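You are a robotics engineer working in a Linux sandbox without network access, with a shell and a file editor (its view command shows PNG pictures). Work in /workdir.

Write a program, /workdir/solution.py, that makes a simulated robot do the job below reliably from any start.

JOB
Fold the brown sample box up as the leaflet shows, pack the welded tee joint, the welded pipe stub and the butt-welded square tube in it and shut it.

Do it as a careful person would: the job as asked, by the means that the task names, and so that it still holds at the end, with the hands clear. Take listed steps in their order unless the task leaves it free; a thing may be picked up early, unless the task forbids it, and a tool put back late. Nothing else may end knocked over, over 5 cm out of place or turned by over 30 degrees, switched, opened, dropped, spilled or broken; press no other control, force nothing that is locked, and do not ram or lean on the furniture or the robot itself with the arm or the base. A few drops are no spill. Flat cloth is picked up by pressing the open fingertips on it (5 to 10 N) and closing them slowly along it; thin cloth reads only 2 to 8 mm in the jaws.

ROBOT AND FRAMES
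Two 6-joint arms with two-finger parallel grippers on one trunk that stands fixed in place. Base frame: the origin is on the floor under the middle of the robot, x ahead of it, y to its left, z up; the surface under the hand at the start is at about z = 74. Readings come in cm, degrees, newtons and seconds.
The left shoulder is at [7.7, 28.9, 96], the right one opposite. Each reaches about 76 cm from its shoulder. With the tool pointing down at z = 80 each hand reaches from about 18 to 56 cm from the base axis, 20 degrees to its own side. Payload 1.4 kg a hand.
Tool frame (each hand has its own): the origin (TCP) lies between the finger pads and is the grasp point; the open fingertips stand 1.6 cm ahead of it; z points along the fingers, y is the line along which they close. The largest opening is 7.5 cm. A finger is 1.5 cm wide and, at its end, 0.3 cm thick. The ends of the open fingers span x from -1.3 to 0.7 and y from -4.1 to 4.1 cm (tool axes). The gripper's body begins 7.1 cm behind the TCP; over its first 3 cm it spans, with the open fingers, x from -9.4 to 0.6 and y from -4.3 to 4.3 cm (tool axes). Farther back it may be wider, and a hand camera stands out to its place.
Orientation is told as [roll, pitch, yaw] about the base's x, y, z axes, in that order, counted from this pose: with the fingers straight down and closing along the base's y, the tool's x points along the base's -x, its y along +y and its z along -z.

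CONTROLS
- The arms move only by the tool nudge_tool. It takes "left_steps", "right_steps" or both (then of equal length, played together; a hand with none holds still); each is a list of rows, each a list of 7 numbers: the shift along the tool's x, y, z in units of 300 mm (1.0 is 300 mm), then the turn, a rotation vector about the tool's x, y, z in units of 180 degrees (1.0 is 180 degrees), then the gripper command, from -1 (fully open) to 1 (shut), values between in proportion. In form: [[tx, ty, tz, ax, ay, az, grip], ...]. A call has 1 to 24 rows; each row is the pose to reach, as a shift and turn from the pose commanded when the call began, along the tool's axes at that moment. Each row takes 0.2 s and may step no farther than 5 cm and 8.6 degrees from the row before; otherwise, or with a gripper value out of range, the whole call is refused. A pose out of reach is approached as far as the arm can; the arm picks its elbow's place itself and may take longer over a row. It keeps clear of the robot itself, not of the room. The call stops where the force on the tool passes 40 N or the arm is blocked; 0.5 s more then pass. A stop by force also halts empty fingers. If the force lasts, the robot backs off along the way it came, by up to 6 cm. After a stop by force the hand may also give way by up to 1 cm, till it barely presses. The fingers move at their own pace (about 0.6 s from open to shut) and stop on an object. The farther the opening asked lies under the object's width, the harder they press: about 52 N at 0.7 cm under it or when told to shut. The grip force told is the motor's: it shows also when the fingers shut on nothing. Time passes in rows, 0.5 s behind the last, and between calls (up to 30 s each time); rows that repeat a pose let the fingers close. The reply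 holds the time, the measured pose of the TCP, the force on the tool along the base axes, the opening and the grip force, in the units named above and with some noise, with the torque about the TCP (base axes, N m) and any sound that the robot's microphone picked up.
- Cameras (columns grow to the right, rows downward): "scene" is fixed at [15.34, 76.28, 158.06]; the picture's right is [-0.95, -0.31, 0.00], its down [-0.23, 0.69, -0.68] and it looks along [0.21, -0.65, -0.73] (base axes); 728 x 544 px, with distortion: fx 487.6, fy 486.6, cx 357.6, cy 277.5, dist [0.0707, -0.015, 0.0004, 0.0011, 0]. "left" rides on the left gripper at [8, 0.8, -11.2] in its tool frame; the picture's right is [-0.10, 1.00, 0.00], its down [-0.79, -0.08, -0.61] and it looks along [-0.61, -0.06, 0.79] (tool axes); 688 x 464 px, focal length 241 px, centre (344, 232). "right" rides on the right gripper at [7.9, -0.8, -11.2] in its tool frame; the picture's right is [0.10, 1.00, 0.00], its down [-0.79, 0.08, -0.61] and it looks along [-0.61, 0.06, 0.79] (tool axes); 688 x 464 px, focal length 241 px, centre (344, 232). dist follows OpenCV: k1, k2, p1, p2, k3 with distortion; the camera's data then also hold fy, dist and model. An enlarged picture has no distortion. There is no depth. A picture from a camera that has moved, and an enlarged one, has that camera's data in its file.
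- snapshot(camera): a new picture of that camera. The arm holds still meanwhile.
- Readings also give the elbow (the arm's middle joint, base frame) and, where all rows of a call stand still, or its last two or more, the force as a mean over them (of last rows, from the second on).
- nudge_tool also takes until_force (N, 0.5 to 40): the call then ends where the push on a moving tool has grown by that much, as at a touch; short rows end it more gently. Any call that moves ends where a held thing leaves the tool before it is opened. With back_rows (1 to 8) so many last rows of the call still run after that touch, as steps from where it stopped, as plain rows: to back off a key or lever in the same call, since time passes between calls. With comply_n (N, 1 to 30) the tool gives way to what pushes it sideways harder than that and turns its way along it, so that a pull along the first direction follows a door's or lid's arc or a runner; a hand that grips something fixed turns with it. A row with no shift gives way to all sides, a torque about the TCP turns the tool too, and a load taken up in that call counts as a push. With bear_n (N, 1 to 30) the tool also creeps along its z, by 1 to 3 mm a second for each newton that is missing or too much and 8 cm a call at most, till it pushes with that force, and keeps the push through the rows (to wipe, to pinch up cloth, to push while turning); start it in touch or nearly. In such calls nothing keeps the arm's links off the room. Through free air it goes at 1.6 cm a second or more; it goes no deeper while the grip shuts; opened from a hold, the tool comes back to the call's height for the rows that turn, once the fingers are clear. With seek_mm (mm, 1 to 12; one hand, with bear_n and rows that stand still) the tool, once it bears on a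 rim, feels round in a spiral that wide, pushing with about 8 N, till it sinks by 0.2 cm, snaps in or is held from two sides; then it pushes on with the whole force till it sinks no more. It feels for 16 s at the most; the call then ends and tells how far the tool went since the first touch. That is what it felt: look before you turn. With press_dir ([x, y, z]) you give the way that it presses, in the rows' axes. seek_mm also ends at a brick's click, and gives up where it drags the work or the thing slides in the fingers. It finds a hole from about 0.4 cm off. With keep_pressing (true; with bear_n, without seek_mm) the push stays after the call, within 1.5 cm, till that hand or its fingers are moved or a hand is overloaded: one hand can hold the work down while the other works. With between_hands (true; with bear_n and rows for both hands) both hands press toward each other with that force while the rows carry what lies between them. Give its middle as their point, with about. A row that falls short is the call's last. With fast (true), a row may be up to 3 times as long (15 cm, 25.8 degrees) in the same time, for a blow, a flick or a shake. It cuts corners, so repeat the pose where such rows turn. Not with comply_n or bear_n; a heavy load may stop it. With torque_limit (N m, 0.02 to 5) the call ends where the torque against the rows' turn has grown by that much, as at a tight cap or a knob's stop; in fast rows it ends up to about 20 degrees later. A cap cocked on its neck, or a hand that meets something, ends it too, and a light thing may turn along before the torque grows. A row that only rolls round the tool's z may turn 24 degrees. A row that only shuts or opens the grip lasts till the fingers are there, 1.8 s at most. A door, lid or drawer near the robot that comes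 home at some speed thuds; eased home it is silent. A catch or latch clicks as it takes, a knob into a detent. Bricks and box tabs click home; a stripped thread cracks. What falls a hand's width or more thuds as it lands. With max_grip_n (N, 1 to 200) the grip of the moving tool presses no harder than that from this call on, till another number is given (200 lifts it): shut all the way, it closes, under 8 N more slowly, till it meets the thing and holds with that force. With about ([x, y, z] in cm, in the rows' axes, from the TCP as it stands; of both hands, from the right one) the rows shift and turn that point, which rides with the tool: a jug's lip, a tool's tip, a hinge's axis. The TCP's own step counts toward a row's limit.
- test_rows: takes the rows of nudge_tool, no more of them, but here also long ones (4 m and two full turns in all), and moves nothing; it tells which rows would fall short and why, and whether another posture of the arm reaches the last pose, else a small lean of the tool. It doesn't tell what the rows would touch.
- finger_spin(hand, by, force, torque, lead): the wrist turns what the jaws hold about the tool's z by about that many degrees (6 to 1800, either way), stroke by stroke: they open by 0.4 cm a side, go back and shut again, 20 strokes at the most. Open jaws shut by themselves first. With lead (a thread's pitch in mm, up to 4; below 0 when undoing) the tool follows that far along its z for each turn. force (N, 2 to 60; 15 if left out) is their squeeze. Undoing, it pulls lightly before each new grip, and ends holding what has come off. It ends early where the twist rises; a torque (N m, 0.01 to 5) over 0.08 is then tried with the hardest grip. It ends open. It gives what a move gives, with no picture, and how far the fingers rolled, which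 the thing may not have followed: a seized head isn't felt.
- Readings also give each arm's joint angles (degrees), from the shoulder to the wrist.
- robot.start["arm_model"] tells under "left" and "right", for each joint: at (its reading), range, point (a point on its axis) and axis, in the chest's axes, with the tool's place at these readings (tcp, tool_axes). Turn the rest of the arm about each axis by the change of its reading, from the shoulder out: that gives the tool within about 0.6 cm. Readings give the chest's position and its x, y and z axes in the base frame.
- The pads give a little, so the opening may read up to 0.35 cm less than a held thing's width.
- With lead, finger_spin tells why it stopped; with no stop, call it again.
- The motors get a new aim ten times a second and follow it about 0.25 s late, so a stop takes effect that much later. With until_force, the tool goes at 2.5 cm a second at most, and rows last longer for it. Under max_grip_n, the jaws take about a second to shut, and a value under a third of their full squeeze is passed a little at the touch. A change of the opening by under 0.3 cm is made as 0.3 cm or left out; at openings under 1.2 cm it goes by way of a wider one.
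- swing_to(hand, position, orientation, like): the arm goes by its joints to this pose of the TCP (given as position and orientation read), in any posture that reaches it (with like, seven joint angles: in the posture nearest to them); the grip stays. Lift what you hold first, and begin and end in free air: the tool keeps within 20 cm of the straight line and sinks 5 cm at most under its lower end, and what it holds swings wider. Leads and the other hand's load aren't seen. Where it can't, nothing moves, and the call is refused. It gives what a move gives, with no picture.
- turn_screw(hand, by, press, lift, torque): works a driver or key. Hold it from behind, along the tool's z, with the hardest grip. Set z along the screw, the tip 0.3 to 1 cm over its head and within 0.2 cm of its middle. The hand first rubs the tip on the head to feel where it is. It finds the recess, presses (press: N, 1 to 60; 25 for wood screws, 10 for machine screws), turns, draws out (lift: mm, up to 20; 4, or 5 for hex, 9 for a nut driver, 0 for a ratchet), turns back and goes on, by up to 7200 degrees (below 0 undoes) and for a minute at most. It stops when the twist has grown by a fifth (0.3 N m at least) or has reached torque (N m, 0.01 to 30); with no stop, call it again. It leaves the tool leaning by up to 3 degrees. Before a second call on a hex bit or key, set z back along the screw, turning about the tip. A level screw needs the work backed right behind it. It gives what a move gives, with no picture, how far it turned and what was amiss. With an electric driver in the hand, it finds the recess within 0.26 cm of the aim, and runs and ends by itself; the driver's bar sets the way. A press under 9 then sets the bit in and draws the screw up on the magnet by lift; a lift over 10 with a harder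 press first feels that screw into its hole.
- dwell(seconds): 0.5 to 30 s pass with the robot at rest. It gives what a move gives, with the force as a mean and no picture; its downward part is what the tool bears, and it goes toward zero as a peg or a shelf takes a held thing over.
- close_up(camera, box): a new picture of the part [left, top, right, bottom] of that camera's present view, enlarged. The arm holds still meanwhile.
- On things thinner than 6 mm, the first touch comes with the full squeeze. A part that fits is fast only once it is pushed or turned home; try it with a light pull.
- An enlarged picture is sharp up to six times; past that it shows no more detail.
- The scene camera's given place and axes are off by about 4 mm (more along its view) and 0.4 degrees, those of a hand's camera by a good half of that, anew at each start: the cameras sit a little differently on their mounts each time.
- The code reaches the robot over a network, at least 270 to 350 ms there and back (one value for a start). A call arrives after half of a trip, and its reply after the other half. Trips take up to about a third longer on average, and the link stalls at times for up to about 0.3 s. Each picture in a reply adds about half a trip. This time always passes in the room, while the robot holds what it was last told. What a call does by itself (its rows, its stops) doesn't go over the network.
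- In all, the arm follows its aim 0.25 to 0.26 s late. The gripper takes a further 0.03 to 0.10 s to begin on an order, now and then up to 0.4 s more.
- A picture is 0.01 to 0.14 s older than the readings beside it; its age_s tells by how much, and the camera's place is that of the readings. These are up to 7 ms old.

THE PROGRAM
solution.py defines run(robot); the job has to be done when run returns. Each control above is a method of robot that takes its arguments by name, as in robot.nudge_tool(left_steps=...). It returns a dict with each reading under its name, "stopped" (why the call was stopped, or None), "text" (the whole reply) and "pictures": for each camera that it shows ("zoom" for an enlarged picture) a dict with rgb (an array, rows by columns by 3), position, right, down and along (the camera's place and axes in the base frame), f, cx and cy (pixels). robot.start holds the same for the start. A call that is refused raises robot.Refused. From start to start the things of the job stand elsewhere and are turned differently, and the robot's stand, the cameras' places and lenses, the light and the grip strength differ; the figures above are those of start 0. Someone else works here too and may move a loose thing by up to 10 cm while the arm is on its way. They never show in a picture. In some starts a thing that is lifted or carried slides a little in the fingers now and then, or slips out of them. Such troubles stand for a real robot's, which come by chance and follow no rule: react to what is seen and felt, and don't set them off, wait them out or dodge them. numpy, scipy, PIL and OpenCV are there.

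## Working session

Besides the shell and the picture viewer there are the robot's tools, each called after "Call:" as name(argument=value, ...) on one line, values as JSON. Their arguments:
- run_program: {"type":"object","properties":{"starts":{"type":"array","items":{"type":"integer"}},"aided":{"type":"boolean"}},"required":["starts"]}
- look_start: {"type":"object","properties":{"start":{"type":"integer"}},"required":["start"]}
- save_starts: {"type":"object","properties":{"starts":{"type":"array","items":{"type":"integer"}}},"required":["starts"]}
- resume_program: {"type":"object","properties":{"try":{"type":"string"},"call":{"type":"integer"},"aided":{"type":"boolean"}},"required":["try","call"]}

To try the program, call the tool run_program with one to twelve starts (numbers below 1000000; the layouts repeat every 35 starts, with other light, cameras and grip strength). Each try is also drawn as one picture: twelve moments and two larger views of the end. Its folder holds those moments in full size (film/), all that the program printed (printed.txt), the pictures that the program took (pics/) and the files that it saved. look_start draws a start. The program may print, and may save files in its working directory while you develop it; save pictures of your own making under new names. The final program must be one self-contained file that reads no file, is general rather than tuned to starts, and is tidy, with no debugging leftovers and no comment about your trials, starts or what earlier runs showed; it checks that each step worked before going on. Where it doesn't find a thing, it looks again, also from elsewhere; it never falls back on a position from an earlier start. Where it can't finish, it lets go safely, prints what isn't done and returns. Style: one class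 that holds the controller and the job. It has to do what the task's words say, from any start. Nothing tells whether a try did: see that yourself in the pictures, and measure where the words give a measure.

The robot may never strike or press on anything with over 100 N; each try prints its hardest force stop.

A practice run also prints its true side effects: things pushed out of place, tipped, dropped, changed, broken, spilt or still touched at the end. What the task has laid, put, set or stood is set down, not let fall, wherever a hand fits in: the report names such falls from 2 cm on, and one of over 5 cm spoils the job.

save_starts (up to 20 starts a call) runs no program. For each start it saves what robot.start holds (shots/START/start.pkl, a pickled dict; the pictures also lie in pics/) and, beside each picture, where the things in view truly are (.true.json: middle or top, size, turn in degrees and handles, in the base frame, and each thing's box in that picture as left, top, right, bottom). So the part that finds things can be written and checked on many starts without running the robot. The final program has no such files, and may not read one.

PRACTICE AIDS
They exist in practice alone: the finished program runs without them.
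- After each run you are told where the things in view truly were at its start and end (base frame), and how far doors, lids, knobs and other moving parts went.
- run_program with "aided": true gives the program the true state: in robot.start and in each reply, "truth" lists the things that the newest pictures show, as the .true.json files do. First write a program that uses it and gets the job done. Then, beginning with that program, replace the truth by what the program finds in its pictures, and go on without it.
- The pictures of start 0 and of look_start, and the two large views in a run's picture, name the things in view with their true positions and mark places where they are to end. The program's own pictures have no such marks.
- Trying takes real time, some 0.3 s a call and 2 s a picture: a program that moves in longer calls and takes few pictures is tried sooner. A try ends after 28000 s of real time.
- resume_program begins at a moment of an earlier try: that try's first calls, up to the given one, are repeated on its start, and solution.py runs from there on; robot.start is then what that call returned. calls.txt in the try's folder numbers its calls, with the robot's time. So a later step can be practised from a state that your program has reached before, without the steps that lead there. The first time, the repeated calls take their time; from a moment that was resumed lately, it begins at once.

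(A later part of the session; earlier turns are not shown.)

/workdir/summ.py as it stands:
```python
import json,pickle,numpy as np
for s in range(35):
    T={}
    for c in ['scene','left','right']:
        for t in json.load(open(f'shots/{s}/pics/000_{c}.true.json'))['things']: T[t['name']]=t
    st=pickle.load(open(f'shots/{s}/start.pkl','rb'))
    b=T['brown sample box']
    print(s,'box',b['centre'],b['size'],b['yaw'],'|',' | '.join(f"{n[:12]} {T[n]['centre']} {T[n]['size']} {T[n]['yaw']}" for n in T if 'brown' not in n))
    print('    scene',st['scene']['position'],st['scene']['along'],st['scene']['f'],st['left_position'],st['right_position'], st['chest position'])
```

```bash
cd /workdir; sed -i "s/st\['scene'\]/st['pictures']['scene']/g" summ.py; python3 summ.py; python3 -c "
import pickle, numpy as np, cv2
for k in range(4):
    ims=[]
    for s in range(9*k,9*k+9):
        if s>34: ims.append(np.zeros_like(ims[0])); continue
        st=pickle.load(open(f'shots/{s}/start.pkl','rb'))
        im=cv2.resize(st['pictures']['scene']['rgb'][:,:,::-1],(640,478),interpolation=cv2.INTER_AREA)
        cv2.putText(im,str(s),(10,30),0,1,(0,0,255),2)
        ims.append(im)
    cv2.imwrite(f'/tmp/m{k}.png',np.vstack([np.hstack(ims[i*3:i*3+3]) for i in range(3)]))
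"
```

```text
0 box [45.0, 12.1, 74.1] [20.3, 17.3, 0.3] 19.0 | welded tee j [67.2, -31.7, 75.3] [7.0, 4.4, 2.7] 175.0 | welded pipe  [40.8, -13.9, 75.3] [4.6, 4.6, 2.7] -170.0 | butt-welded  [31.2, -9.7, 75.2] [8.0, 2.5, 2.5] -178.0
    scene [ 15.34  76.28 158.06] [ 0.2132 -0.648  -0.7312] 487.6 [31.96, 9.38, 95.3] [30.6, -13.36, 95.25] [-0.0, 0.02, 95.98]
1 box [34.3, -0.2, 74.1] [20.3, 17.3, 0.3] 8.0 | welded tee j [49.1, -22.4, 75.3] [7.0, 4.4, 2.7] 132.0 | welded pipe  [28.5, -28.1, 75.3] [4.6, 4.6, 2.7] -40.0 | butt-welded  [53.1, -33.5, 75.2] [8.0, 2.5, 2.5] 65.0
    scene [ 10.66  77.19 185.32] [ 0.2085 -0.5881 -0.7815] 672.1 [27.24, 0.43, 95.27] [33.41, -27.45, 95.16] [0.0, 0.0, 95.98]
2 box [37.4, 23.5, 74.1] [20.3, 17.3, 0.3] -20.0 | welded tee j [30.6, -8.6, 75.3] [7.0, 4.4, 2.7] -131.0 | welded pipe  [50.5, -7.1, 75.3] [4.6, 4.6, 2.7] -112.0 | butt-welded  [52.9, -17.0, 75.2] [8.0, 2.5, 2.5] 20.0
    scene [ -3.83  90.3  139.25] [ 0.4161 -0.7058 -0.5734] 590.8 [36.27, 15.81, 95.19] [36.04, -16.39, 95.06] [-0.01, -0.0, 96.0]
3 box [45.4, 25.4, 74.1] [20.3, 17.3, 0.3] 3.0 | welded tee j [39.1, -3.7, 75.3] [7.0, 4.4, 2.7] 15.0 | welded pipe  [27.7, -14.8, 75.3] [4.6, 4.6, 2.7] -42.0 | butt-welded  [49.7, -12.2, 75.2] [8.0, 2.5, 2.5] 101.0
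    scene [  5.92  97.42 182.44] [ 0.3034 -0.5659 -0.7666] 698.6 [35.24, 26.1, 97.36] [26.11, -7.63, 101.68] [-0.0, 0.0, 96.01]
4 box [39.6, 5.4, 74.1] [20.3, 17.3, 0.3] -14.0 | welded tee j [52.7, -20.7, 75.3] [7.0, 4.4, 2.7] -139.0 | welded pipe  [39.6, -27.1, 75.3] [4.6, 4.6, 2.7] 174.0 | butt-welded  [56.2, -36.1, 75.2] [8.0, 2.5, 2.5] -174.0
    scene [ 23.44 -23.75 177.27] [ 0.2492  0.1911 -0.9494] 553.5 [32.45, 8.02, 95.15] [35.58, -27.43, 95.23] [-0.01, 0.0, 95.98]
5 box [48.1, 9.2, 74.1] [20.3, 17.3, 0.3] 30.0 | welded tee j [44.5, -28.7, 75.3] [7.0, 4.4, 2.7] -102.0 | welded pipe  [36.4, -13.2, 75.3] [4.6, 4.6, 2.7] 15.0 | butt-welded  [58.3, -18.6, 75.2] [8.0, 2.5, 2.5] -45.0
    scene [  3.55  65.15 149.37] [ 0.4434 -0.5005 -0.7436] 546.2 [31.81, 9.79, 97.97] [34.42, -24.33, 97.26] [0.0, -0.0, 96.01]
6 box [48.2, 16.5, 74.1] [20.3, 17.3, 0.3] -1.0 | welded tee j [50.6, -26.8, 75.3] [7.0, 4.4, 2.7] 55.0 | welded pipe  [53.2, -17.4, 75.3] [4.6, 4.6, 2.7] 161.0 | butt-welded  [59.9, -14.4, 75.2] [8.0, 2.5, 2.5] -98.0
    scene [ 21.66  67.77 156.43] [ 0.3211 -0.5298 -0.785 ] 509.6 [30.09, 14.47, 100.74] [34.84, -18.12, 95.11] [-0.01, -0.02, 96.0]
7 box [41.3, 24.6, 74.1] [20.3, 17.3, 0.3] -12.0 | welded tee j [40.1, -5.0, 75.3] [7.0, 4.4, 2.7] 147.0 | welded pipe  [46.6, -19.1, 75.3] [4.6, 4.6, 2.7] 73.0 | butt-welded  [55.8, 0.1, 75.2] [8.0, 2.5, 2.5] -148.0
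    scene [ 25.75  85.49 150.11] [ 0.1719 -0.6451 -0.7445] 520.4 [28.82, 16.82, 98.68] [27.05, -3.32, 95.14] [-0.02, 0.0, 95.99]
8 box [49.2, 24.8, 74.1] [20.3, 17.3, 0.3] 0.0 | welded tee j [39.8, -1.1, 75.3] [7.0, 4.4, 2.7] -92.0 | welded pipe  [52.6, -6.5, 75.3] [4.6, 4.6, 2.7] -59.0 | butt-welded  [66.0, -3.2, 75.2] [8.0, 2.5, 2.5] -84.0
    scene [ -4.69 123.51 210.12] [ 0.2922 -0.6009 -0.744 ] 732.5 [36.87, 27.59, 95.12] [32.47, -7.83, 95.16] [0.01, 0.01, 96.02]
9 box [35.6, 9.2, 74.1] [20.3, 17.3, 0.3] -14.0 | welded tee j [23.0, -17.2, 75.3] [7.0, 4.4, 2.7] 88.0 | welded pipe  [39.8, -23.7, 75.3] [4.6, 4.6, 2.7] 111.0 | butt-welded  [56.2, -15.7, 75.2] [8.0, 2.5, 2.5] 33.0
    scene [  9.05  83.45 137.14] [ 0.2497 -0.7528 -0.609 ] 638.5 [31.74, 9.94, 95.31] [28.51, -17.43, 99.84] [0.0, -0.01, 95.98]
10 box [51.1, 27.8, 74.1] [20.3, 17.3, 0.3] 23.0 | welded tee j [34.3, 1.6, 75.3] [7.0, 4.4, 2.7] 12.0 | welded pipe  [50.4, -2.6, 75.3] [4.6, 4.6, 2.7] 61.0 | butt-welded  [58.5, -12.6, 75.2] [8.0, 2.5, 2.5] 23.0
    scene [ 36.34  98.94 142.15] [ 0.1171 -0.7523 -0.6483] 499.1 [29.43, 26.41, 97.75] [29.35, -41.2, 98.28] [0.02, -0.02, 96.0]
11 box [30.2, 24.7, 74.1] [20.3, 17.3, 0.3] -26.0 | welded tee j [23.7, -9.2, 75.3] [7.0, 4.4, 2.7] 70.0 | welded pipe  [37.1, -10.4, 75.3] [4.6, 4.6, 2.7] -17.0 | butt-welded  [55.5, -5.4, 75.2] [8.0, 2.5, 2.5] 164.0
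    scene [ 18.36  87.98 150.17] [ 0.1558 -0.6499 -0.7439] 588.2 [35.86, 25.89, 97.83] [29.26, -41.16, 94.83] [-0.01, 0.0, 96.0]
12 box [40.8, 12.8, 74.1] [20.3, 17.3, 0.3] -10.0 | welded tee j [42.1, -14.3, 75.3] [7.0, 4.4, 2.7] 132.0 | welded pipe  [45.4, -24.5, 75.3] [4.6, 4.6, 2.7] -77.0 | butt-welded  [60.8, -10.2, 75.2] [8.0, 2.5, 2.5] 28.0
    scene [ 30.88  67.51 156.41] [ 0.152  -0.5905 -0.7926] 474.2 [26.64, 6.39, 97.81] [32.53, -22.14, 95.14] [0.02, 0.02, 96.01]
13 box [52.3, 3.7, 74.1] [20.3, 17.3, 0.3] 29.0 | welded tee j [38.1, -26.2, 75.3] [7.0, 4.4, 2.7] 75.0 | welded pipe  [50.8, -27.3, 75.3] [4.6, 4.6, 2.7] -44.0 | butt-welded  [65.4, -27.0, 75.2] [8.0, 2.5, 2.5] 91.0
    scene [ 14.45  71.72 147.19] [ 0.3883 -0.6292 -0.6733] 523.2 [32.51, 7.15, 95.33] [32.07, -23.03, 100.0] [0.01, 0.01, 95.99]
14 box [49.4, 20.5, 74.1] [20.3, 17.3, 0.3] 2.0 | welded tee j [31.2, -8.2, 75.3] [7.0, 4.4, 2.7] 126.0 | welded pipe  [42.7, -20.9, 75.3] [4.6, 4.6, 2.7] 171.0 | butt-welded  [51.3, -7.1, 75.2] [8.0, 2.5, 2.5] 165.0
    scene [ 19.89  90.32 136.13] [ 0.1983 -0.7476 -0.6339] 618.3 [38.15, 24.71, 95.23] [25.34, -9.99, 101.64] [0.0, -0.01, 95.99]
15 box [40.2, 6.5, 74.1] [20.3, 17.3, 0.3] -11.0 | welded tee j [39.1, -28.0, 75.3] [7.0, 4.4, 2.7] 118.0 | welded pipe  [62.6, -14.6, 75.3] [4.6, 4.6, 2.7] 179.0 | butt-welded  [51.8, -19.0, 75.2] [8.0, 2.5, 2.5] -27.0
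    scene [ 10.2   59.08 155.39] [ 0.2914 -0.5274 -0.7981] 634.0 [32.63, 7.67, 95.1] [29.73, -15.2, 100.67] [0.02, 0.0, 96.01]
16 box [48.1, 8.1, 74.1] [20.3, 17.3, 0.3] 27.0 | welded tee j [39.9, -20.3, 75.3] [7.0, 4.4, 2.7] 166.0 | welded pipe  [53.9, -31.5, 75.3] [4.6, 4.6, 2.7] 44.0 | butt-welded  [65.5, -16.7, 75.2] [8.0, 2.5, 2.5] 52.0
    scene [ 30.28  74.42 150.76] [ 0.2036 -0.6647 -0.7188] 476.7 [26.77, 5.67, 95.26] [34.53, -19.18, 95.24] [0.0, 0.01, 96.0]
17 box [38.9, 22.6, 74.1] [20.3, 17.3, 0.3] 23.0 | welded tee j [23.5, -1.2, 75.3] [7.0, 4.4, 2.7] -41.0 | welded pipe  [43.9, -21.0, 75.3] [4.6, 4.6, 2.7] -164.0 | butt-welded  [42.2, -5.5, 75.2] [8.0, 2.5, 2.5] -73.0
    scene [ -8.99  80.46 147.82] [ 0.3565 -0.583  -0.7301] 601.1 [34.78, 18.49, 95.14] [32.14, -8.28, 95.06] [-0.0, -0.0, 95.99]
18 box [53.2, 20.3, 74.1] [20.3, 17.3, 0.3] 18.0 | welded tee j [42.3, -7.0, 75.3] [7.0, 4.4, 2.7] 79.0 | welded pipe  [51.9, -9.2, 75.3] [4.6, 4.6, 2.7] 162.0 | butt-welded  [68.2, -15.1, 75.2] [8.0, 2.5, 2.5] 142.0
    scene [ 20.31  86.8  145.26] [ 0.3505 -0.6543 -0.6701] 501.3 [35.44, 17.66, 95.13] [31.08, -11.65, 95.17] [0.0, -0.0, 96.01]
19 box [41.9, 10.0, 74.1] [20.3, 17.3, 0.3] -15.0 | welded tee j [45.1, -23.8, 75.3] [7.0, 4.4, 2.7] 89.0 | welded pipe  [31.9, -15.8, 75.3] [4.6, 4.6, 2.7] 160.0 | butt-welded  [27.2, -26.2, 75.2] [8.0, 2.5, 2.5] -94.0
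    scene [ 16.96  79.16 149.32] [ 0.1805 -0.7141 -0.6764] 562.2 [26.93, 4.32, 95.23] [37.44, -24.49, 95.11] [-0.01, -0.02, 96.01]
20 box [47.0, 24.4, 74.1] [20.3, 17.3, 0.3] -5.0 | welded tee j [40.0, -11.8, 75.3] [7.0, 4.4, 2.7] 22.0 | welded pipe  [49.3, -4.5, 75.3] [4.6, 4.6, 2.7] 110.0 | butt-welded  [39.3, -0.1, 75.2] [8.0, 2.5, 2.5] 4.0
    scene [-19.56 134.38 196.73] [ 0.3512 -0.6462 -0.6775] 732.5 [33.25, 21.27, 98.09] [26.41, -6.72, 97.2] [-0.0, 0.0, 96.0]
21 box [48.4, 22.2, 74.1] [20.3, 17.3, 0.3] 28.0 | welded tee j [47.3, -21.0, 75.3] [7.0, 4.4, 2.7] -120.0 | welded pipe  [55.4, -4.5, 75.3] [4.6, 4.6, 2.7] 96.0 | butt-welded  [61.2, -15.5, 75.2] [8.0, 2.5, 2.5] 90.0
    scene [-19.19  98.56 167.18] [ 0.4548 -0.6077 -0.651 ] 700.7 [37.18, 24.8, 95.2] [30.74, -13.03, 95.16] [-0.01, -0.0, 96.0]
22 box [48.7, 20.4, 74.1] [20.3, 17.3, 0.3] 6.0 | welded tee j [35.9, -21.1, 75.3] [7.0, 4.4, 2.7] -105.0 | welded pipe  [41.6, -9.5, 75.3] [4.6, 4.6, 2.7] -83.0 | butt-welded  [52.4, -11.7, 75.2] [8.0, 2.5, 2.5] -49.0
    scene [ -4.16  79.8  144.01] [ 0.3864 -0.6455 -0.6588] 638.2 [30.81, 12.84, 99.0] [31.06, -12.35, 98.48] [0.01, -0.0, 95.99]
23 box [52.2, 18.6, 74.1] [20.3, 17.3, 0.3] 21.0 | welded tee j [36.6, -6.1, 75.3] [7.0, 4.4, 2.7] 64.0 | welded pipe  [52.8, -9.5, 75.3] [4.6, 4.6, 2.7] 87.0 | butt-welded  [58.8, -23.0, 75.2] [8.0, 2.5, 2.5] 98.0
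    scene [ 35.07  92.19 137.28] [ 0.1273 -0.7853 -0.6059] 511.9 [31.55, 11.01, 98.55] [30.81, -12.67, 99.76] [-0.0, -0.02, 96.01]
24 box [39.5, 25.9, 74.1] [20.3, 17.3, 0.3] 36.0 | welded tee j [26.4, -4.6, 75.3] [7.0, 4.4, 2.7] -80.0 | welded pipe  [44.4, -5.4, 75.3] [4.6, 4.6, 2.7] 114.0 | butt-welded  [48.2, -15.1, 75.2] [8.0, 2.5, 2.5] 86.0
    scene [ -0.96 105.47 183.52] [ 0.2511 -0.6113 -0.7505] 653.8 [32.5, 22.53, 95.21] [28.1, -43.36, 95.16] [0.01, 0.01, 96.0]
25 box [32.6, 17.4, 74.1] [20.3, 17.3, 0.3] -2.0 | welded tee j [57.5, -19.2, 75.3] [7.0, 4.4, 2.7] -103.0 | welded pipe  [35.9, -9.4, 75.3] [4.6, 4.6, 2.7] 73.0 | butt-welded  [48.1, -8.3, 75.2] [8.0, 2.5, 2.5] -148.0
    scene [ 18.53 119.88 156.31] [ 0.1806 -0.7998 -0.5725] 732.5 [35.69, 17.23, 95.21] [30.7, -13.1, 95.16] [0.01, -0.01, 96.02]
26 box [35.0, 22.6, 74.1] [20.3, 17.3, 0.3] -4.0 | welded tee j [26.3, -4.1, 75.3] [7.0, 4.4, 2.7] 26.0 | welded pipe  [44.6, -12.2, 75.3] [4.6, 4.6, 2.7] -165.0 | butt-welded  [64.7, -12.4, 75.2] [8.0, 2.5, 2.5] 131.0
    scene [-17.52 114.16 169.06] [ 0.3431 -0.7084 -0.6168] 732.5 [31.46, 23.62, 95.13] [26.79, -5.68, 99.88] [-0.0, 0.02, 96.01]
27 box [42.6, 14.8, 74.1] [20.3, 17.3, 0.3] 8.0 | welded tee j [27.0, -19.1, 75.3] [7.0, 4.4, 2.7] 24.0 | welded pipe  [38.2, -19.8, 75.3] [4.6, 4.6, 2.7] 172.0 | butt-welded  [48.7, -13.4, 75.2] [8.0, 2.5, 2.5] 116.0
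    scene [  3.    83.64 143.6 ] [ 0.288  -0.7151 -0.6369] 573.0 [25.7, 8.84, 102.08] [35.43, -17.11, 95.35] [0.0, -0.0, 96.02]
28 box [46.1, 21.1, 74.1] [20.3, 17.3, 0.3] -14.0 | welded tee j [41.4, -16.7, 75.3] [7.0, 4.4, 2.7] 133.0 | welded pipe  [54.7, -4.0, 75.3] [4.6, 4.6, 2.7] -143.0 | butt-welded  [65.3, -7.9, 75.2] [8.0, 2.5, 2.5] -168.0
    scene [ 36.85  82.84 153.35] [ 0.1646 -0.6367 -0.7533] 512.6 [33.98, 20.58, 95.08] [25.4, -9.76, 101.16] [0.01, -0.01, 95.99]
29 box [41.8, 4.2, 74.1] [20.3, 17.3, 0.3] 25.0 | welded tee j [33.0, -28.8, 75.3] [7.0, 4.4, 2.7] -169.0 | welded pipe  [36.0, -20.3, 75.3] [4.6, 4.6, 2.7] 166.0 | butt-welded  [28.7, -19.2, 75.2] [8.0, 2.5, 2.5] -78.0
    scene [ 12.68  65.94 154.05] [ 0.2113 -0.5725 -0.7922] 612.4 [27.22, 2.24, 95.16] [30.35, -25.14, 100.25] [0.0, 0.01, 96.01]
30 box [48.3, 17.2, 74.1] [20.3, 17.3, 0.3] -13.0 | welded tee j [65.5, -6.8, 75.3] [7.0, 4.4, 2.7] 141.0 | welded pipe  [42.2, -10.1, 75.3] [4.6, 4.6, 2.7] -165.0 | butt-welded  [51.6, -18.6, 75.2] [8.0, 2.5, 2.5] 100.0
    scene [ 19.69  77.21 150.37] [ 0.3048 -0.6291 -0.715 ] 553.9 [33.99, 20.09, 95.24] [31.36, -11.15, 98.75] [0.01, 0.0, 95.99]
31 box [47.9, 16.3, 74.1] [20.3, 17.3, 0.3] -16.0 | welded tee j [54.1, -23.9, 75.3] [7.0, 4.4, 2.7] -20.0 | welded pipe  [42.3, -12.7, 75.3] [4.6, 4.6, 2.7] 5.0 | butt-welded  [56.1, -13.7, 75.2] [8.0, 2.5, 2.5] 108.0
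    scene [-20.87 131.86 186.14] [ 0.3935 -0.6966 -0.5999] 732.5 [30.2, 14.24, 99.55] [26.17, -46.43, 95.13] [0.0, -0.01, 95.99]
32 box [47.2, 19.4, 74.1] [20.3, 17.3, 0.3] -173.0 | welded tee j [50.0, -26.0, 75.3] [7.0, 4.4, 2.7] 45.0 | welded pipe  [31.3, -13.0, 75.3] [4.6, 4.6, 2.7] 53.0 | butt-welded  [62.9, -25.3, 75.2] [8.0, 2.5, 2.5] 83.0
    scene [-17.18  59.32 190.05] [ 0.4626 -0.4265 -0.7773] 732.5 [31.64, 10.87, 95.28] [28.5, -17.25, 101.31] [0.01, -0.01, 95.99]
33 box [42.9, 15.8, 74.1] [20.3, 17.3, 0.3] -27.0 | welded tee j [47.8, -15.5, 75.3] [7.0, 4.4, 2.7] -82.0 | welded pipe  [65.5, -8.9, 75.3] [4.6, 4.6, 2.7] -48.0 | butt-welded  [62.5, -23.0, 75.2] [8.0, 2.5, 2.5] 25.0
    scene [ 29.04  78.79 152.14] [ 0.223  -0.661  -0.7165] 510.2 [35.99, 16.19, 95.19] [29.97, -14.78, 98.32] [0.02, 0.0, 96.01]
34 box [37.8, 10.7, 74.1] [20.3, 17.3, 0.3] 25.0 | welded tee j [43.9, -27.7, 75.3] [7.0, 4.4, 2.7] 82.0 | welded pipe  [28.6, -17.5, 75.3] [4.6, 4.6, 2.7] -83.0 | butt-welded  [49.9, -19.0, 75.2] [8.0, 2.5, 2.5] 168.0
    scene [ 24.65  77.94 151.64] [ 0.203  -0.6442 -0.7374] 497.2 [32.38, 8.24, 95.14] [29.47, -15.64, 102.43] [-0.01, -0.01, 96.0]
```

View /tmp/m0.png

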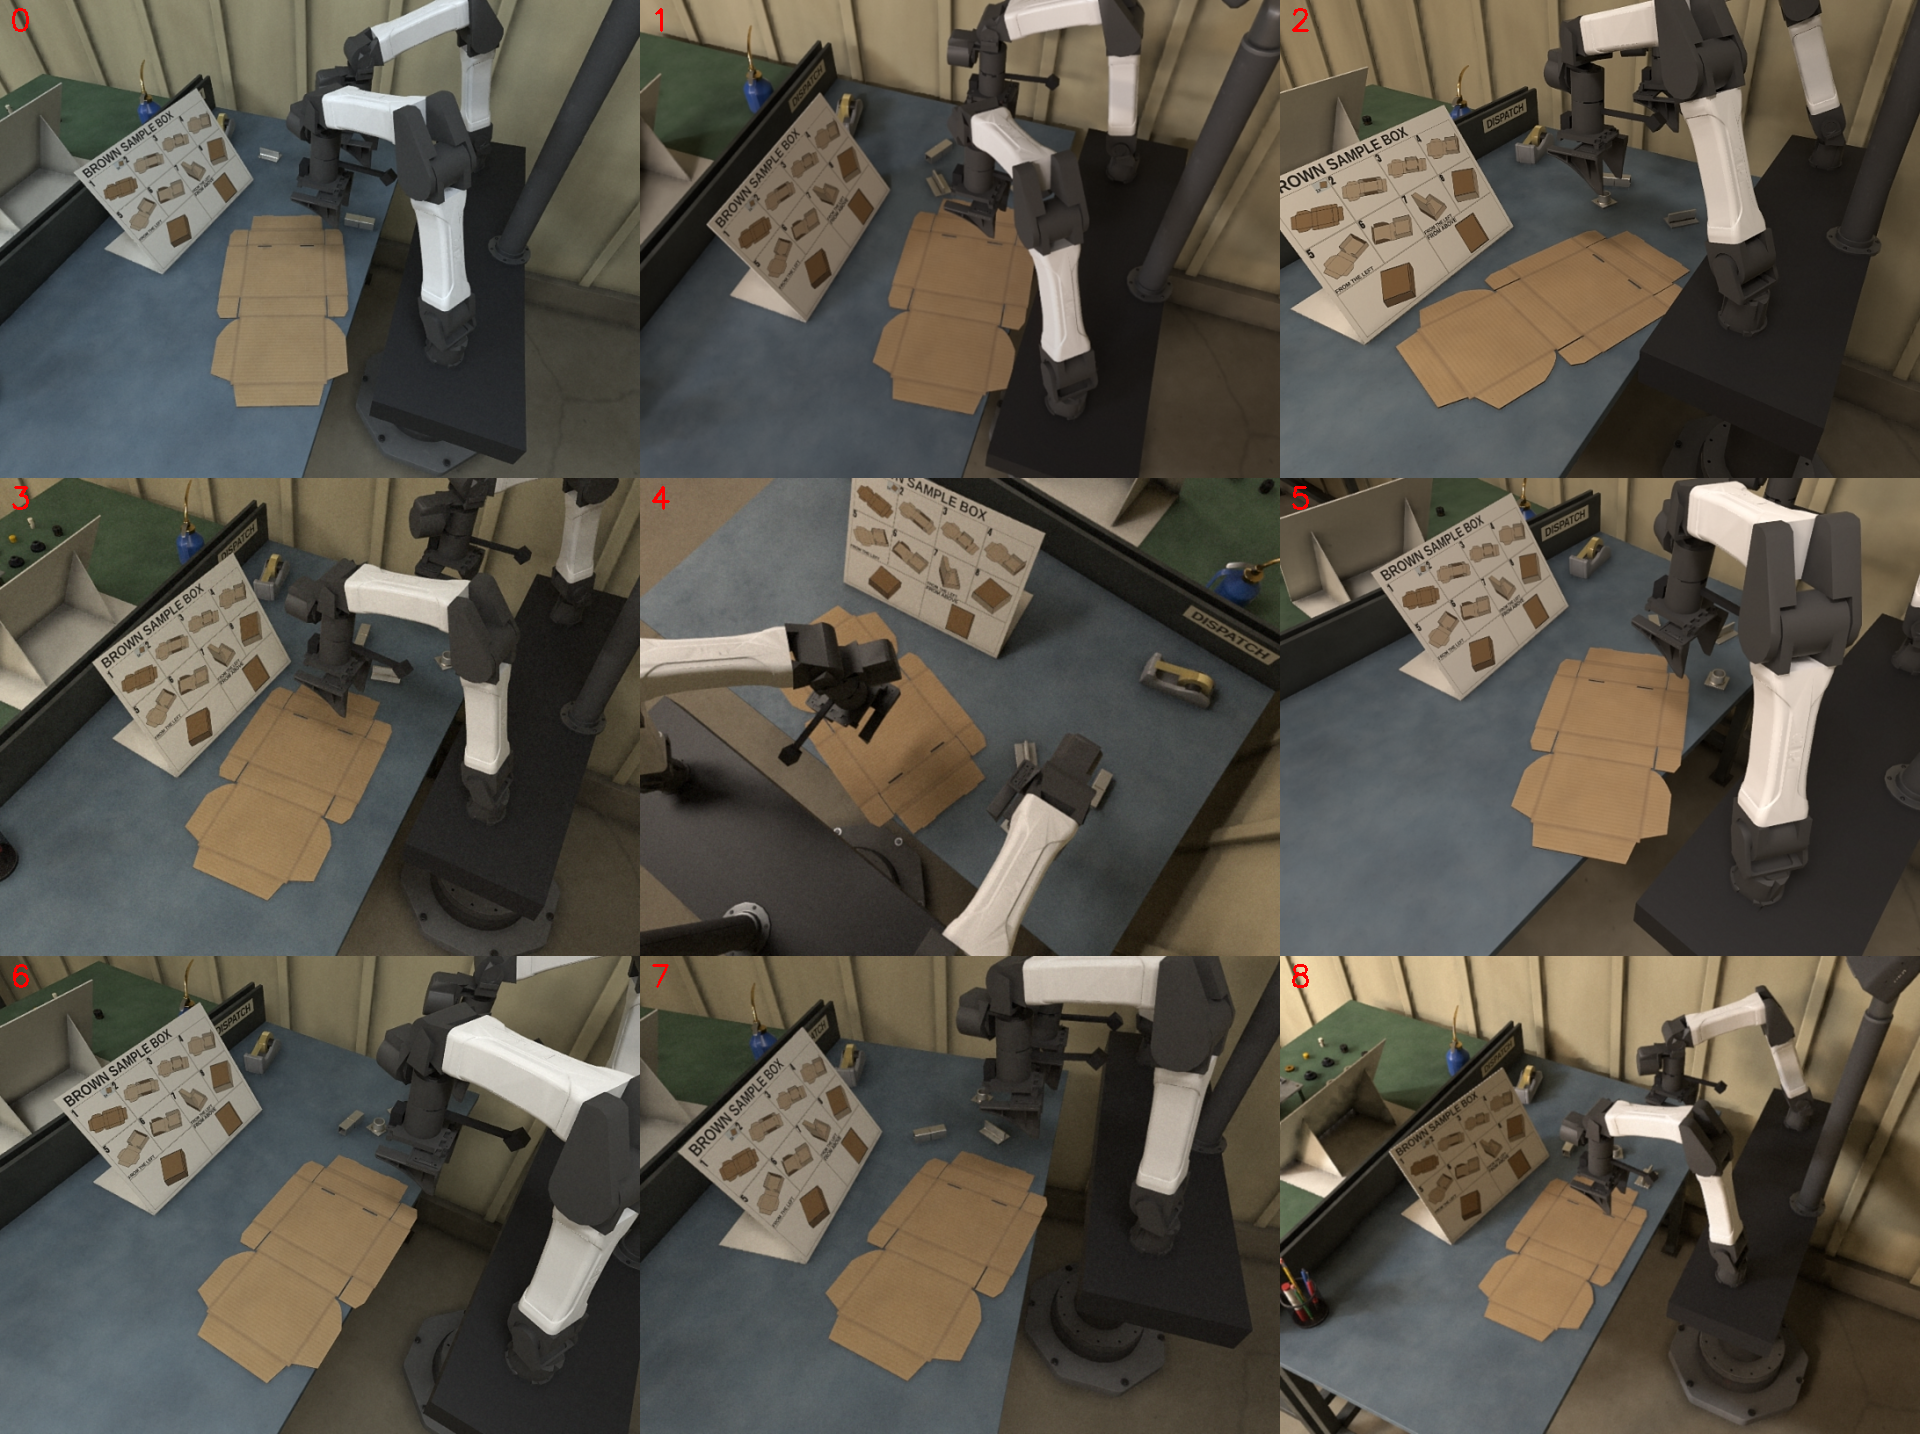

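View /tmp/m3.png

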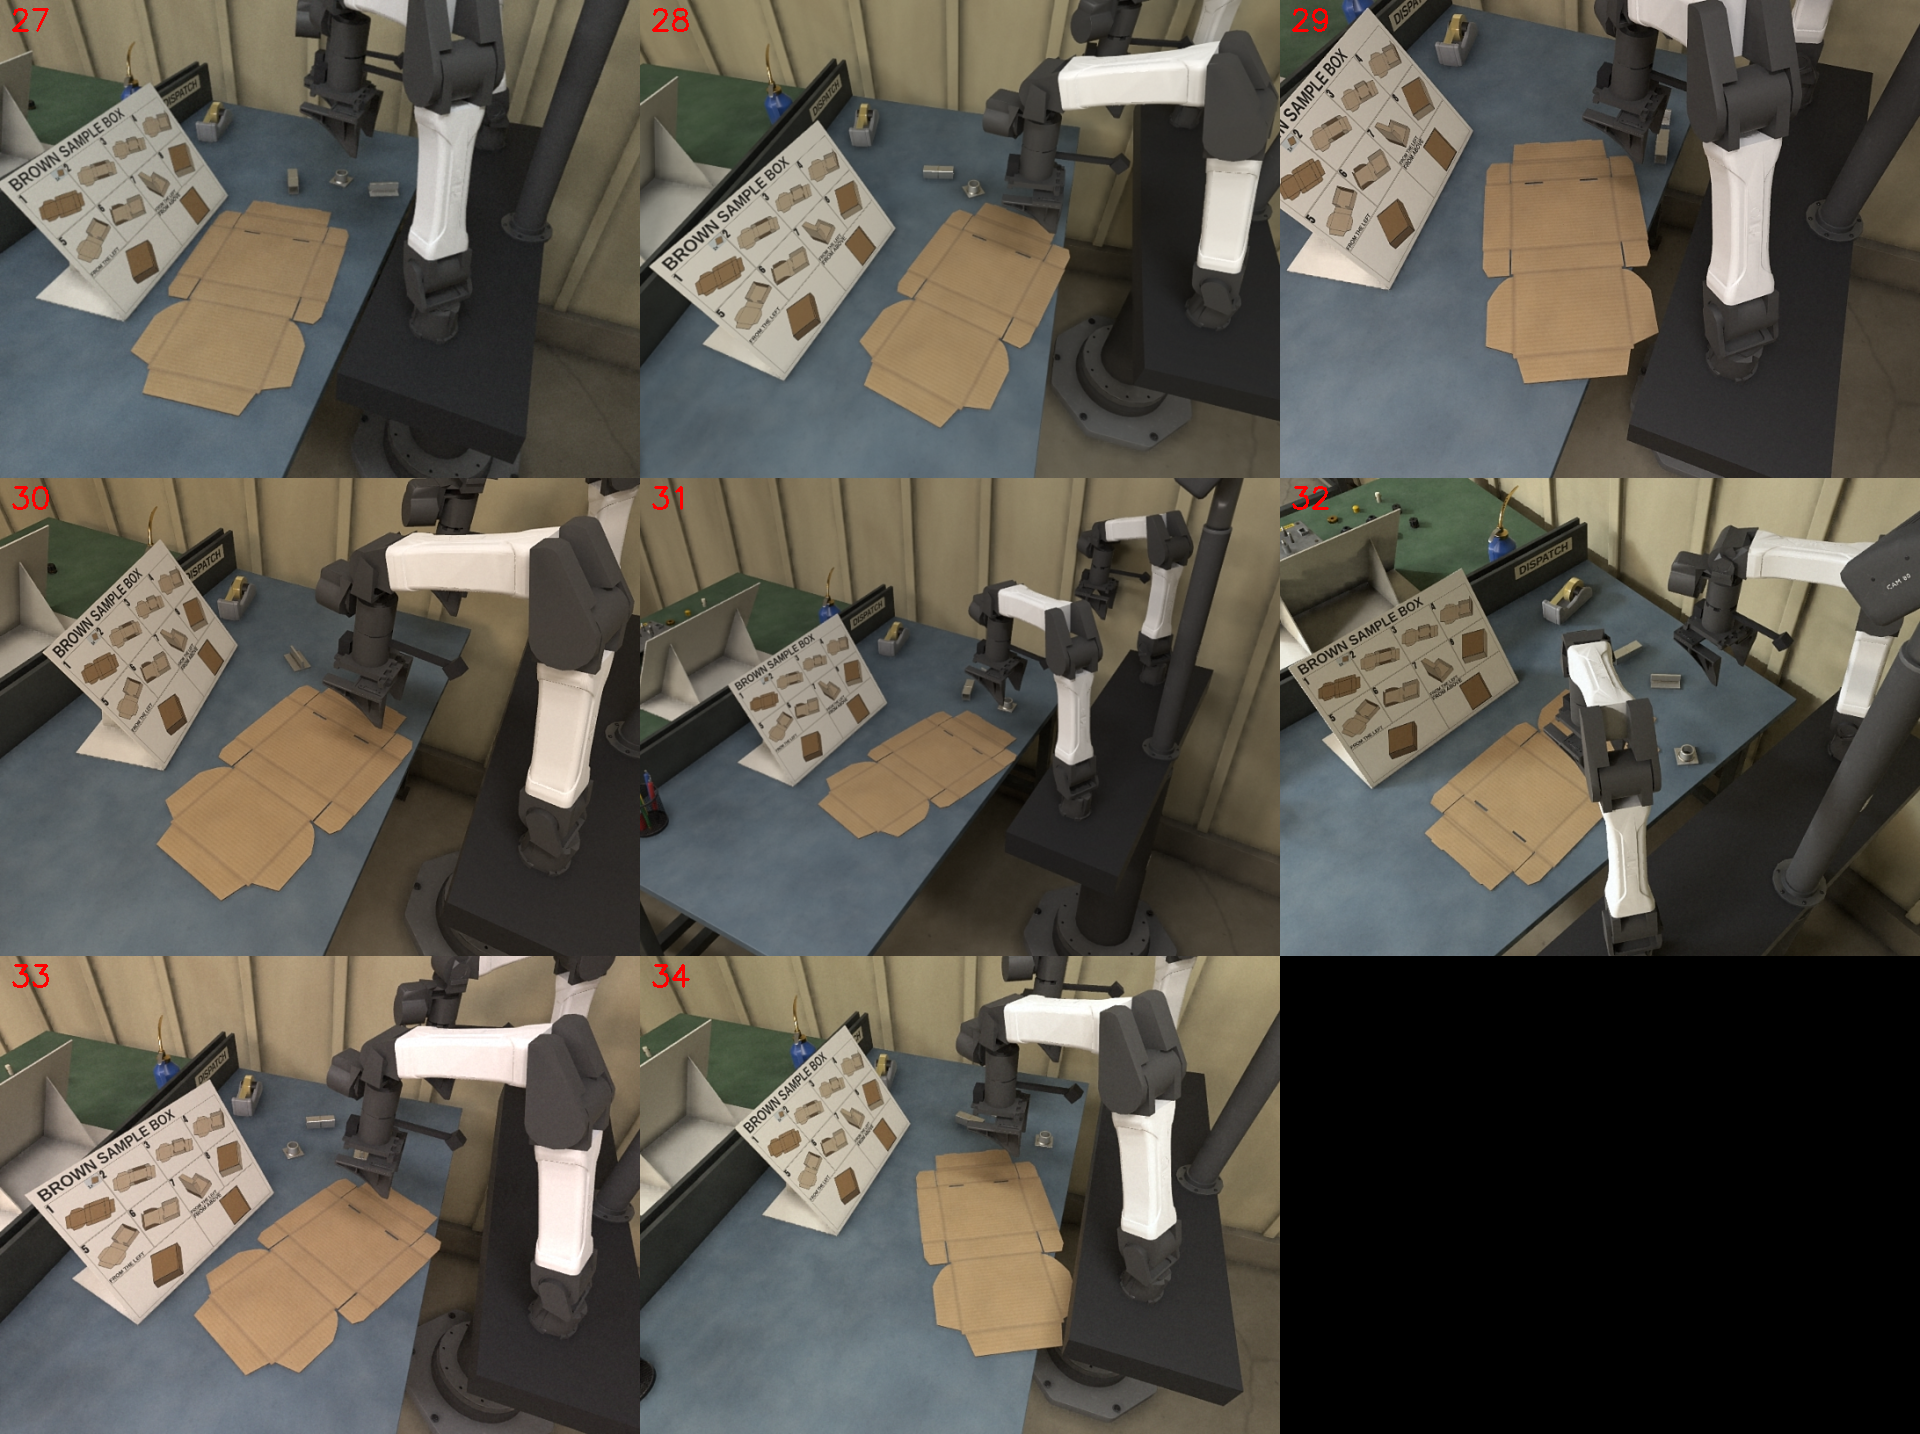

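```bash
cd /workdir; cat > solution.py <<'E'
import pickle
def run(robot):
    out={}
    def cu(name,box):
        r=robot.close_up(camera='scene',box=box)
        print(name,{k:v for k,v in r['pictures']['zoom'].items() if k!='rgb'}, r['pictures']['zoom']['rgb'].shape)
        out[name]=r['pictures']['zoom']
    print([a for a in dir(robot) if not a.startswith('_')])
    cu('leaf',[230,0,470,210])
    cu('l1',[235,0,355,90])
    cu('l2',[330,20,450,110])
    cu('l3',[230,60,350,150])
    cu('l4',[320,90,440,180])
    r=robot.nudge_tool(left_steps=[[0,0,-0.1,0,0,0,1]]*4)
    print(r['text']); print(r.keys(), r.get('pictures',{}).keys())
    print(r.get('truth'))
    r=robot.test_rows(left_steps=[[0,0,0.5,0,0.3,0,1]])
    print(r)
    r=robot.swing_to(hand='left',position=[30,45,100],orientation=[0,0,0])
    print(r['text'])
    r=robot.snapshot(camera='scene')
    print(r['text'])
    print(r.get('truth'))
    cu('blank',[100,130,420,400])
    pickle.dump(out,open('cu.pkl','wb'))
E
```

```text
(no output)
```

Call:
run_program(starts=[4], aided=true)

```text
start 4: the program ran to its end; ended at 7 s after 10 calls; force stops 0; side effects: none; picture: runs/003_start4/film.png
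truly, at the start (base frame, cm): brown sample box middle [39.6, 5.4, 74.1], turned -14.0 degrees; welded tee joint middle [52.7, -20.7, 75.3], turned -139.0 degrees; brown sample box inside top [39.6, 5.6, 74.3], turned -14.0 degrees; welded pipe stub middle [39.6, -27.1, 75.3], turned 174.0 degrees; butt-welded square tube middle [56.2, -36.1, 75.2], turned -174.0 degrees; brown sample box left side middle [27.1, 8.6, 74.1], turned to 0.0 degrees (shut 90.0, open 0.0); brown sample box left front ear middle [24.4, -2.3, 74.1], turned to -0.0 degrees (shut 90.0, open 0.0); brown sample box left back ear middle [30.0, 19.5, 74.1], turned to 0.0 degrees (shut 90.0, open 0.0); brown sample box front wall middle [36.7, -5.5, 74.1], turned to -0.0 degrees (shut 90.0, open 0.0); brown sample box back wall middle [42.4, 16.4, 74.1], turned to -0.0 degrees (shut 90.0, open 0.0); brown sample box wall top middle [36.0, -8.4, 74.1], turned to -0.0 degrees (shut 90.0, open 0.0); brown sample box inner wall middle [35.2, -11.3, 74.1], turned to -0.0 degrees (shut 90.0, open 0.0); brown sample box right side middle [52.0, 2.2, 74.1], turned to 0.0 degrees (shut 90.0, open 0.0); brown sample box right front ear middle [49.1, -8.7, 74.1], turned to -0.0 degrees (shut 90.0, open 0.0); brown sample box left lid wing middle [33.8, 30.1, 74.1], turned to 0.0 degrees (shut 90.0, open 0.0); brown sample box right back ear middle [54.8, 13.1, 74.1], turned to 0.0 degrees (shut 90.0, open 0.0)
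truly, at the end (base frame, cm): brown sample box middle [39.6, 5.4, 74.1], turned -14.0 degrees; welded tee joint middle [52.7, -20.7, 75.3], turned -139.0 degrees; brown sample box inside top [39.6, 5.6, 74.3], turned -14.0 degrees; welded pipe stub middle [39.6, -27.1, 75.3], turned 174.0 degrees; butt-welded square tube middle [56.2, -36.1, 75.2], turned -174.0 degrees; brown sample box inner wall middle [35.2, -11.3, 74.1], turned to -0.0 degrees (shut 90.0, open 0.0); brown sample box wall top middle [36.0, -8.4, 74.1], turned to -0.0 degrees (shut 90.0, open 0.0); brown sample box front wall middle [36.7, -5.5, 74.1], turned to -0.0 degrees (shut 90.0, open 0.0); brown sample box left lid wing middle [33.8, 30.1, 74.1], turned to 0.0 degrees (shut 90.0, open 0.0); brown sample box right front ear middle [49.1, -8.7, 74.1], turned to -0.0 degrees (shut 90.0, open 0.0); brown sample box lid flap middle [47.7, 36.9, 74.1], turned to 0.0 degrees (shut 90.0, open 0.0); brown sample box left front ear middle [24.4, -2.3, 74.1], turned to -0.0 degrees (shut 90.0, open 0.0); brown sample box lid middle [45.1, 26.9, 74.1], turned to 0.0 degrees (shut 90.0, open 0.0); brown sample box left back ear middle [30.0, 19.5, 74.1], turned to 0.0 degrees (shut 90.0, open 0.0); brown sample box right side middle [52.0, 2.2, 74.1], turned to 0.0 degrees (shut 90.0, open 0.0); brown sample box back wall middle [42.4, 16.4, 74.1], turned to -0.0 degrees (shut 90.0, open 0.0)
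truly, parts that move: brown sample box left side turns from 90 (shut) to 0 (open) degrees: 0 at the start, 0 to 0 on the way, 0 at the end; brown sample box left front ear turns from 90 (shut) to 0 (open) degrees: -0 at the start, -0 to -0 on the way, -0 at the end; brown sample box left back ear turns from 90 (shut) to 0 (open) degrees: 0 at the start, 0 to 0 on the way, 0 at the end; brown sample box front wall turns from 90 (shut) to 0 (open) degrees: -0 at the start, -0 to -0 on the way, -0 at the end; brown sample box back wall turns from 90 (shut) to 0 (open) degrees: -0 at the start, -0 to -0 on the way, -0 at the end; brown sample box wall top turns from 90 (shut) to 0 (open) degrees: -0 at the start, -0 to -0 on the way, -0 at the end; brown sample box inner wall turns from 90 (shut) to 0 (open) degrees: -0 at the start, -0 to -0 on the way, -0 at the end; brown sample box right side turns from 90 (shut) to 0 (open) degrees: 0 at the start, 0 to 0 on the way, 0 at the end
74.0, 76.5]}, {'name': 'brown sample box inner wall', 'centre': [35.2, -11.3, 74.1], 'handles': [[34.8, -13.0, 74.1]], 'moves': 'turns', 'axis': [-0.97, 0.25, 0.0], 'pivot': [35.9, -8.8, 74.1], 'now': -0.0, 'shut_open': [90.0, 0.0]}, {'name': 'brown sample box wall top', 'centre': [36.0, -8.4, 74.1], 'moves': 'turns', 'axis': [-0.97, 0.25, 0.0], 'pivot': [36.1, -8.1, 74.1], 'now': -0.0, 'shut_open': [90.0, 0.0]}, {'name': 'brown sample box front wall', 'centre': [36.7, -5.5, 74.1], 'moves': 'turns', 'axis': [-0.97, 0.25, 0.0], 'pivot': [37.4, -3.0, 74.1], 'now': -0.0, 'shut_open': [90.0, 0.0]}, {'name': 'brown sample box left lid wing', 'centre': [33.8, 30.1, 74.1], 'handles': [[32.5, 31.7, 74.1]], 'moves': 'turns', 'axis': [0.25, 0.97, 0.0], 'pivot': [35.7, 29.3, 74.1], 'now': 0.0, 'shut_open':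 [90.0, 0.0]}, {'name': 'brown sample box right front ear', 'centre': [49.1, -8.7, 74.1], 'handles': [[48.2, -10.8, 74.1]], 'moves': 'turns', 'axis': [-0.97, 0.25, 0.0], 'pivot': [49.9, -5.8, 74.1], 'now': -0.0, 'shut_open': [90.0, 0.0]}, {'name': 'brown sample box lid flap', 'centre': [47.7, 36.9, 74.1], 'handles': [[48.0, 38.3, 74.1]], 'moves': 'turns', 'axis': [0.97, -0.25, 0.0], 'pivot': [47.1, 34.7, 74.1], 'now': 0.0, 'shut_open': [90.0, 0.0]}, {'name': 'brown sample box left front ear', 'centre': [24.4, -2.3, 74.1], 'handles': [[24.8, -4.7, 74.1]], 'moves': 'turns', 'axis': [-0.97, 0.25, 0.0], 'pivot': [25.0, 0.6, 74.1], 'now': -0.0, 'shut_open': [90.0, 0.0]}, {'name': 'brown sample box lid', 'centre': [45.1, 26.9, 74.1], 'moves': 'turns', 'axis': [0.97, -0.25, 0.0], 'pivot': [43.0, 18.9, 74.1], 'now': 0.0, 'shut_open': [90.0, 0.0]}, {'name': 'brown sample box left back ear', 'centre': [30.0, 19.5, 74.1], 'handles': [[31.6, 21.5, 74.1]], 'moves': 'turns', 'axis': [0.97, -0.25, 0.0], 'pivot': [29.2, 16.7, 74.1], 'now': 0.0, 'shut_open': [90.0, 0.0]}, {'name': 'brown sample box right side', 'centre': [52.0, 2.2, 74.1], 'moves': 'turns', 'axis': [-0.25, -0.97, 0.0], 'pivot': [49.4, 2.9, 74.1], 'now': 0.0, 'shut_open': [90.0, 0.0]}, {'name': 'brown sample box back wall', 'centre': [42.4, 16.4, 74.1], 'moves': 'turns', 'axis': [0.97, -0.25, 0.0], 'pivot': [41.7, 13.8, 74.1], 'now': -0.0, 'shut_open': [90.0, 0.0]}]
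blank {'position': array([ 23.44, -23.75, 177.27]), 'right': array([ 0.6086, -0.7935,  0.    ]), 'down': array([-0.7534, -0.5778, -0.314 ]), 'along': array([ 0.2492,  0.1911, -0.9494]), 'f': 1116.4, 'cx': 557.6, 'cy': 296.3, 'age_s': 0.049} (543, 728, 3)
```

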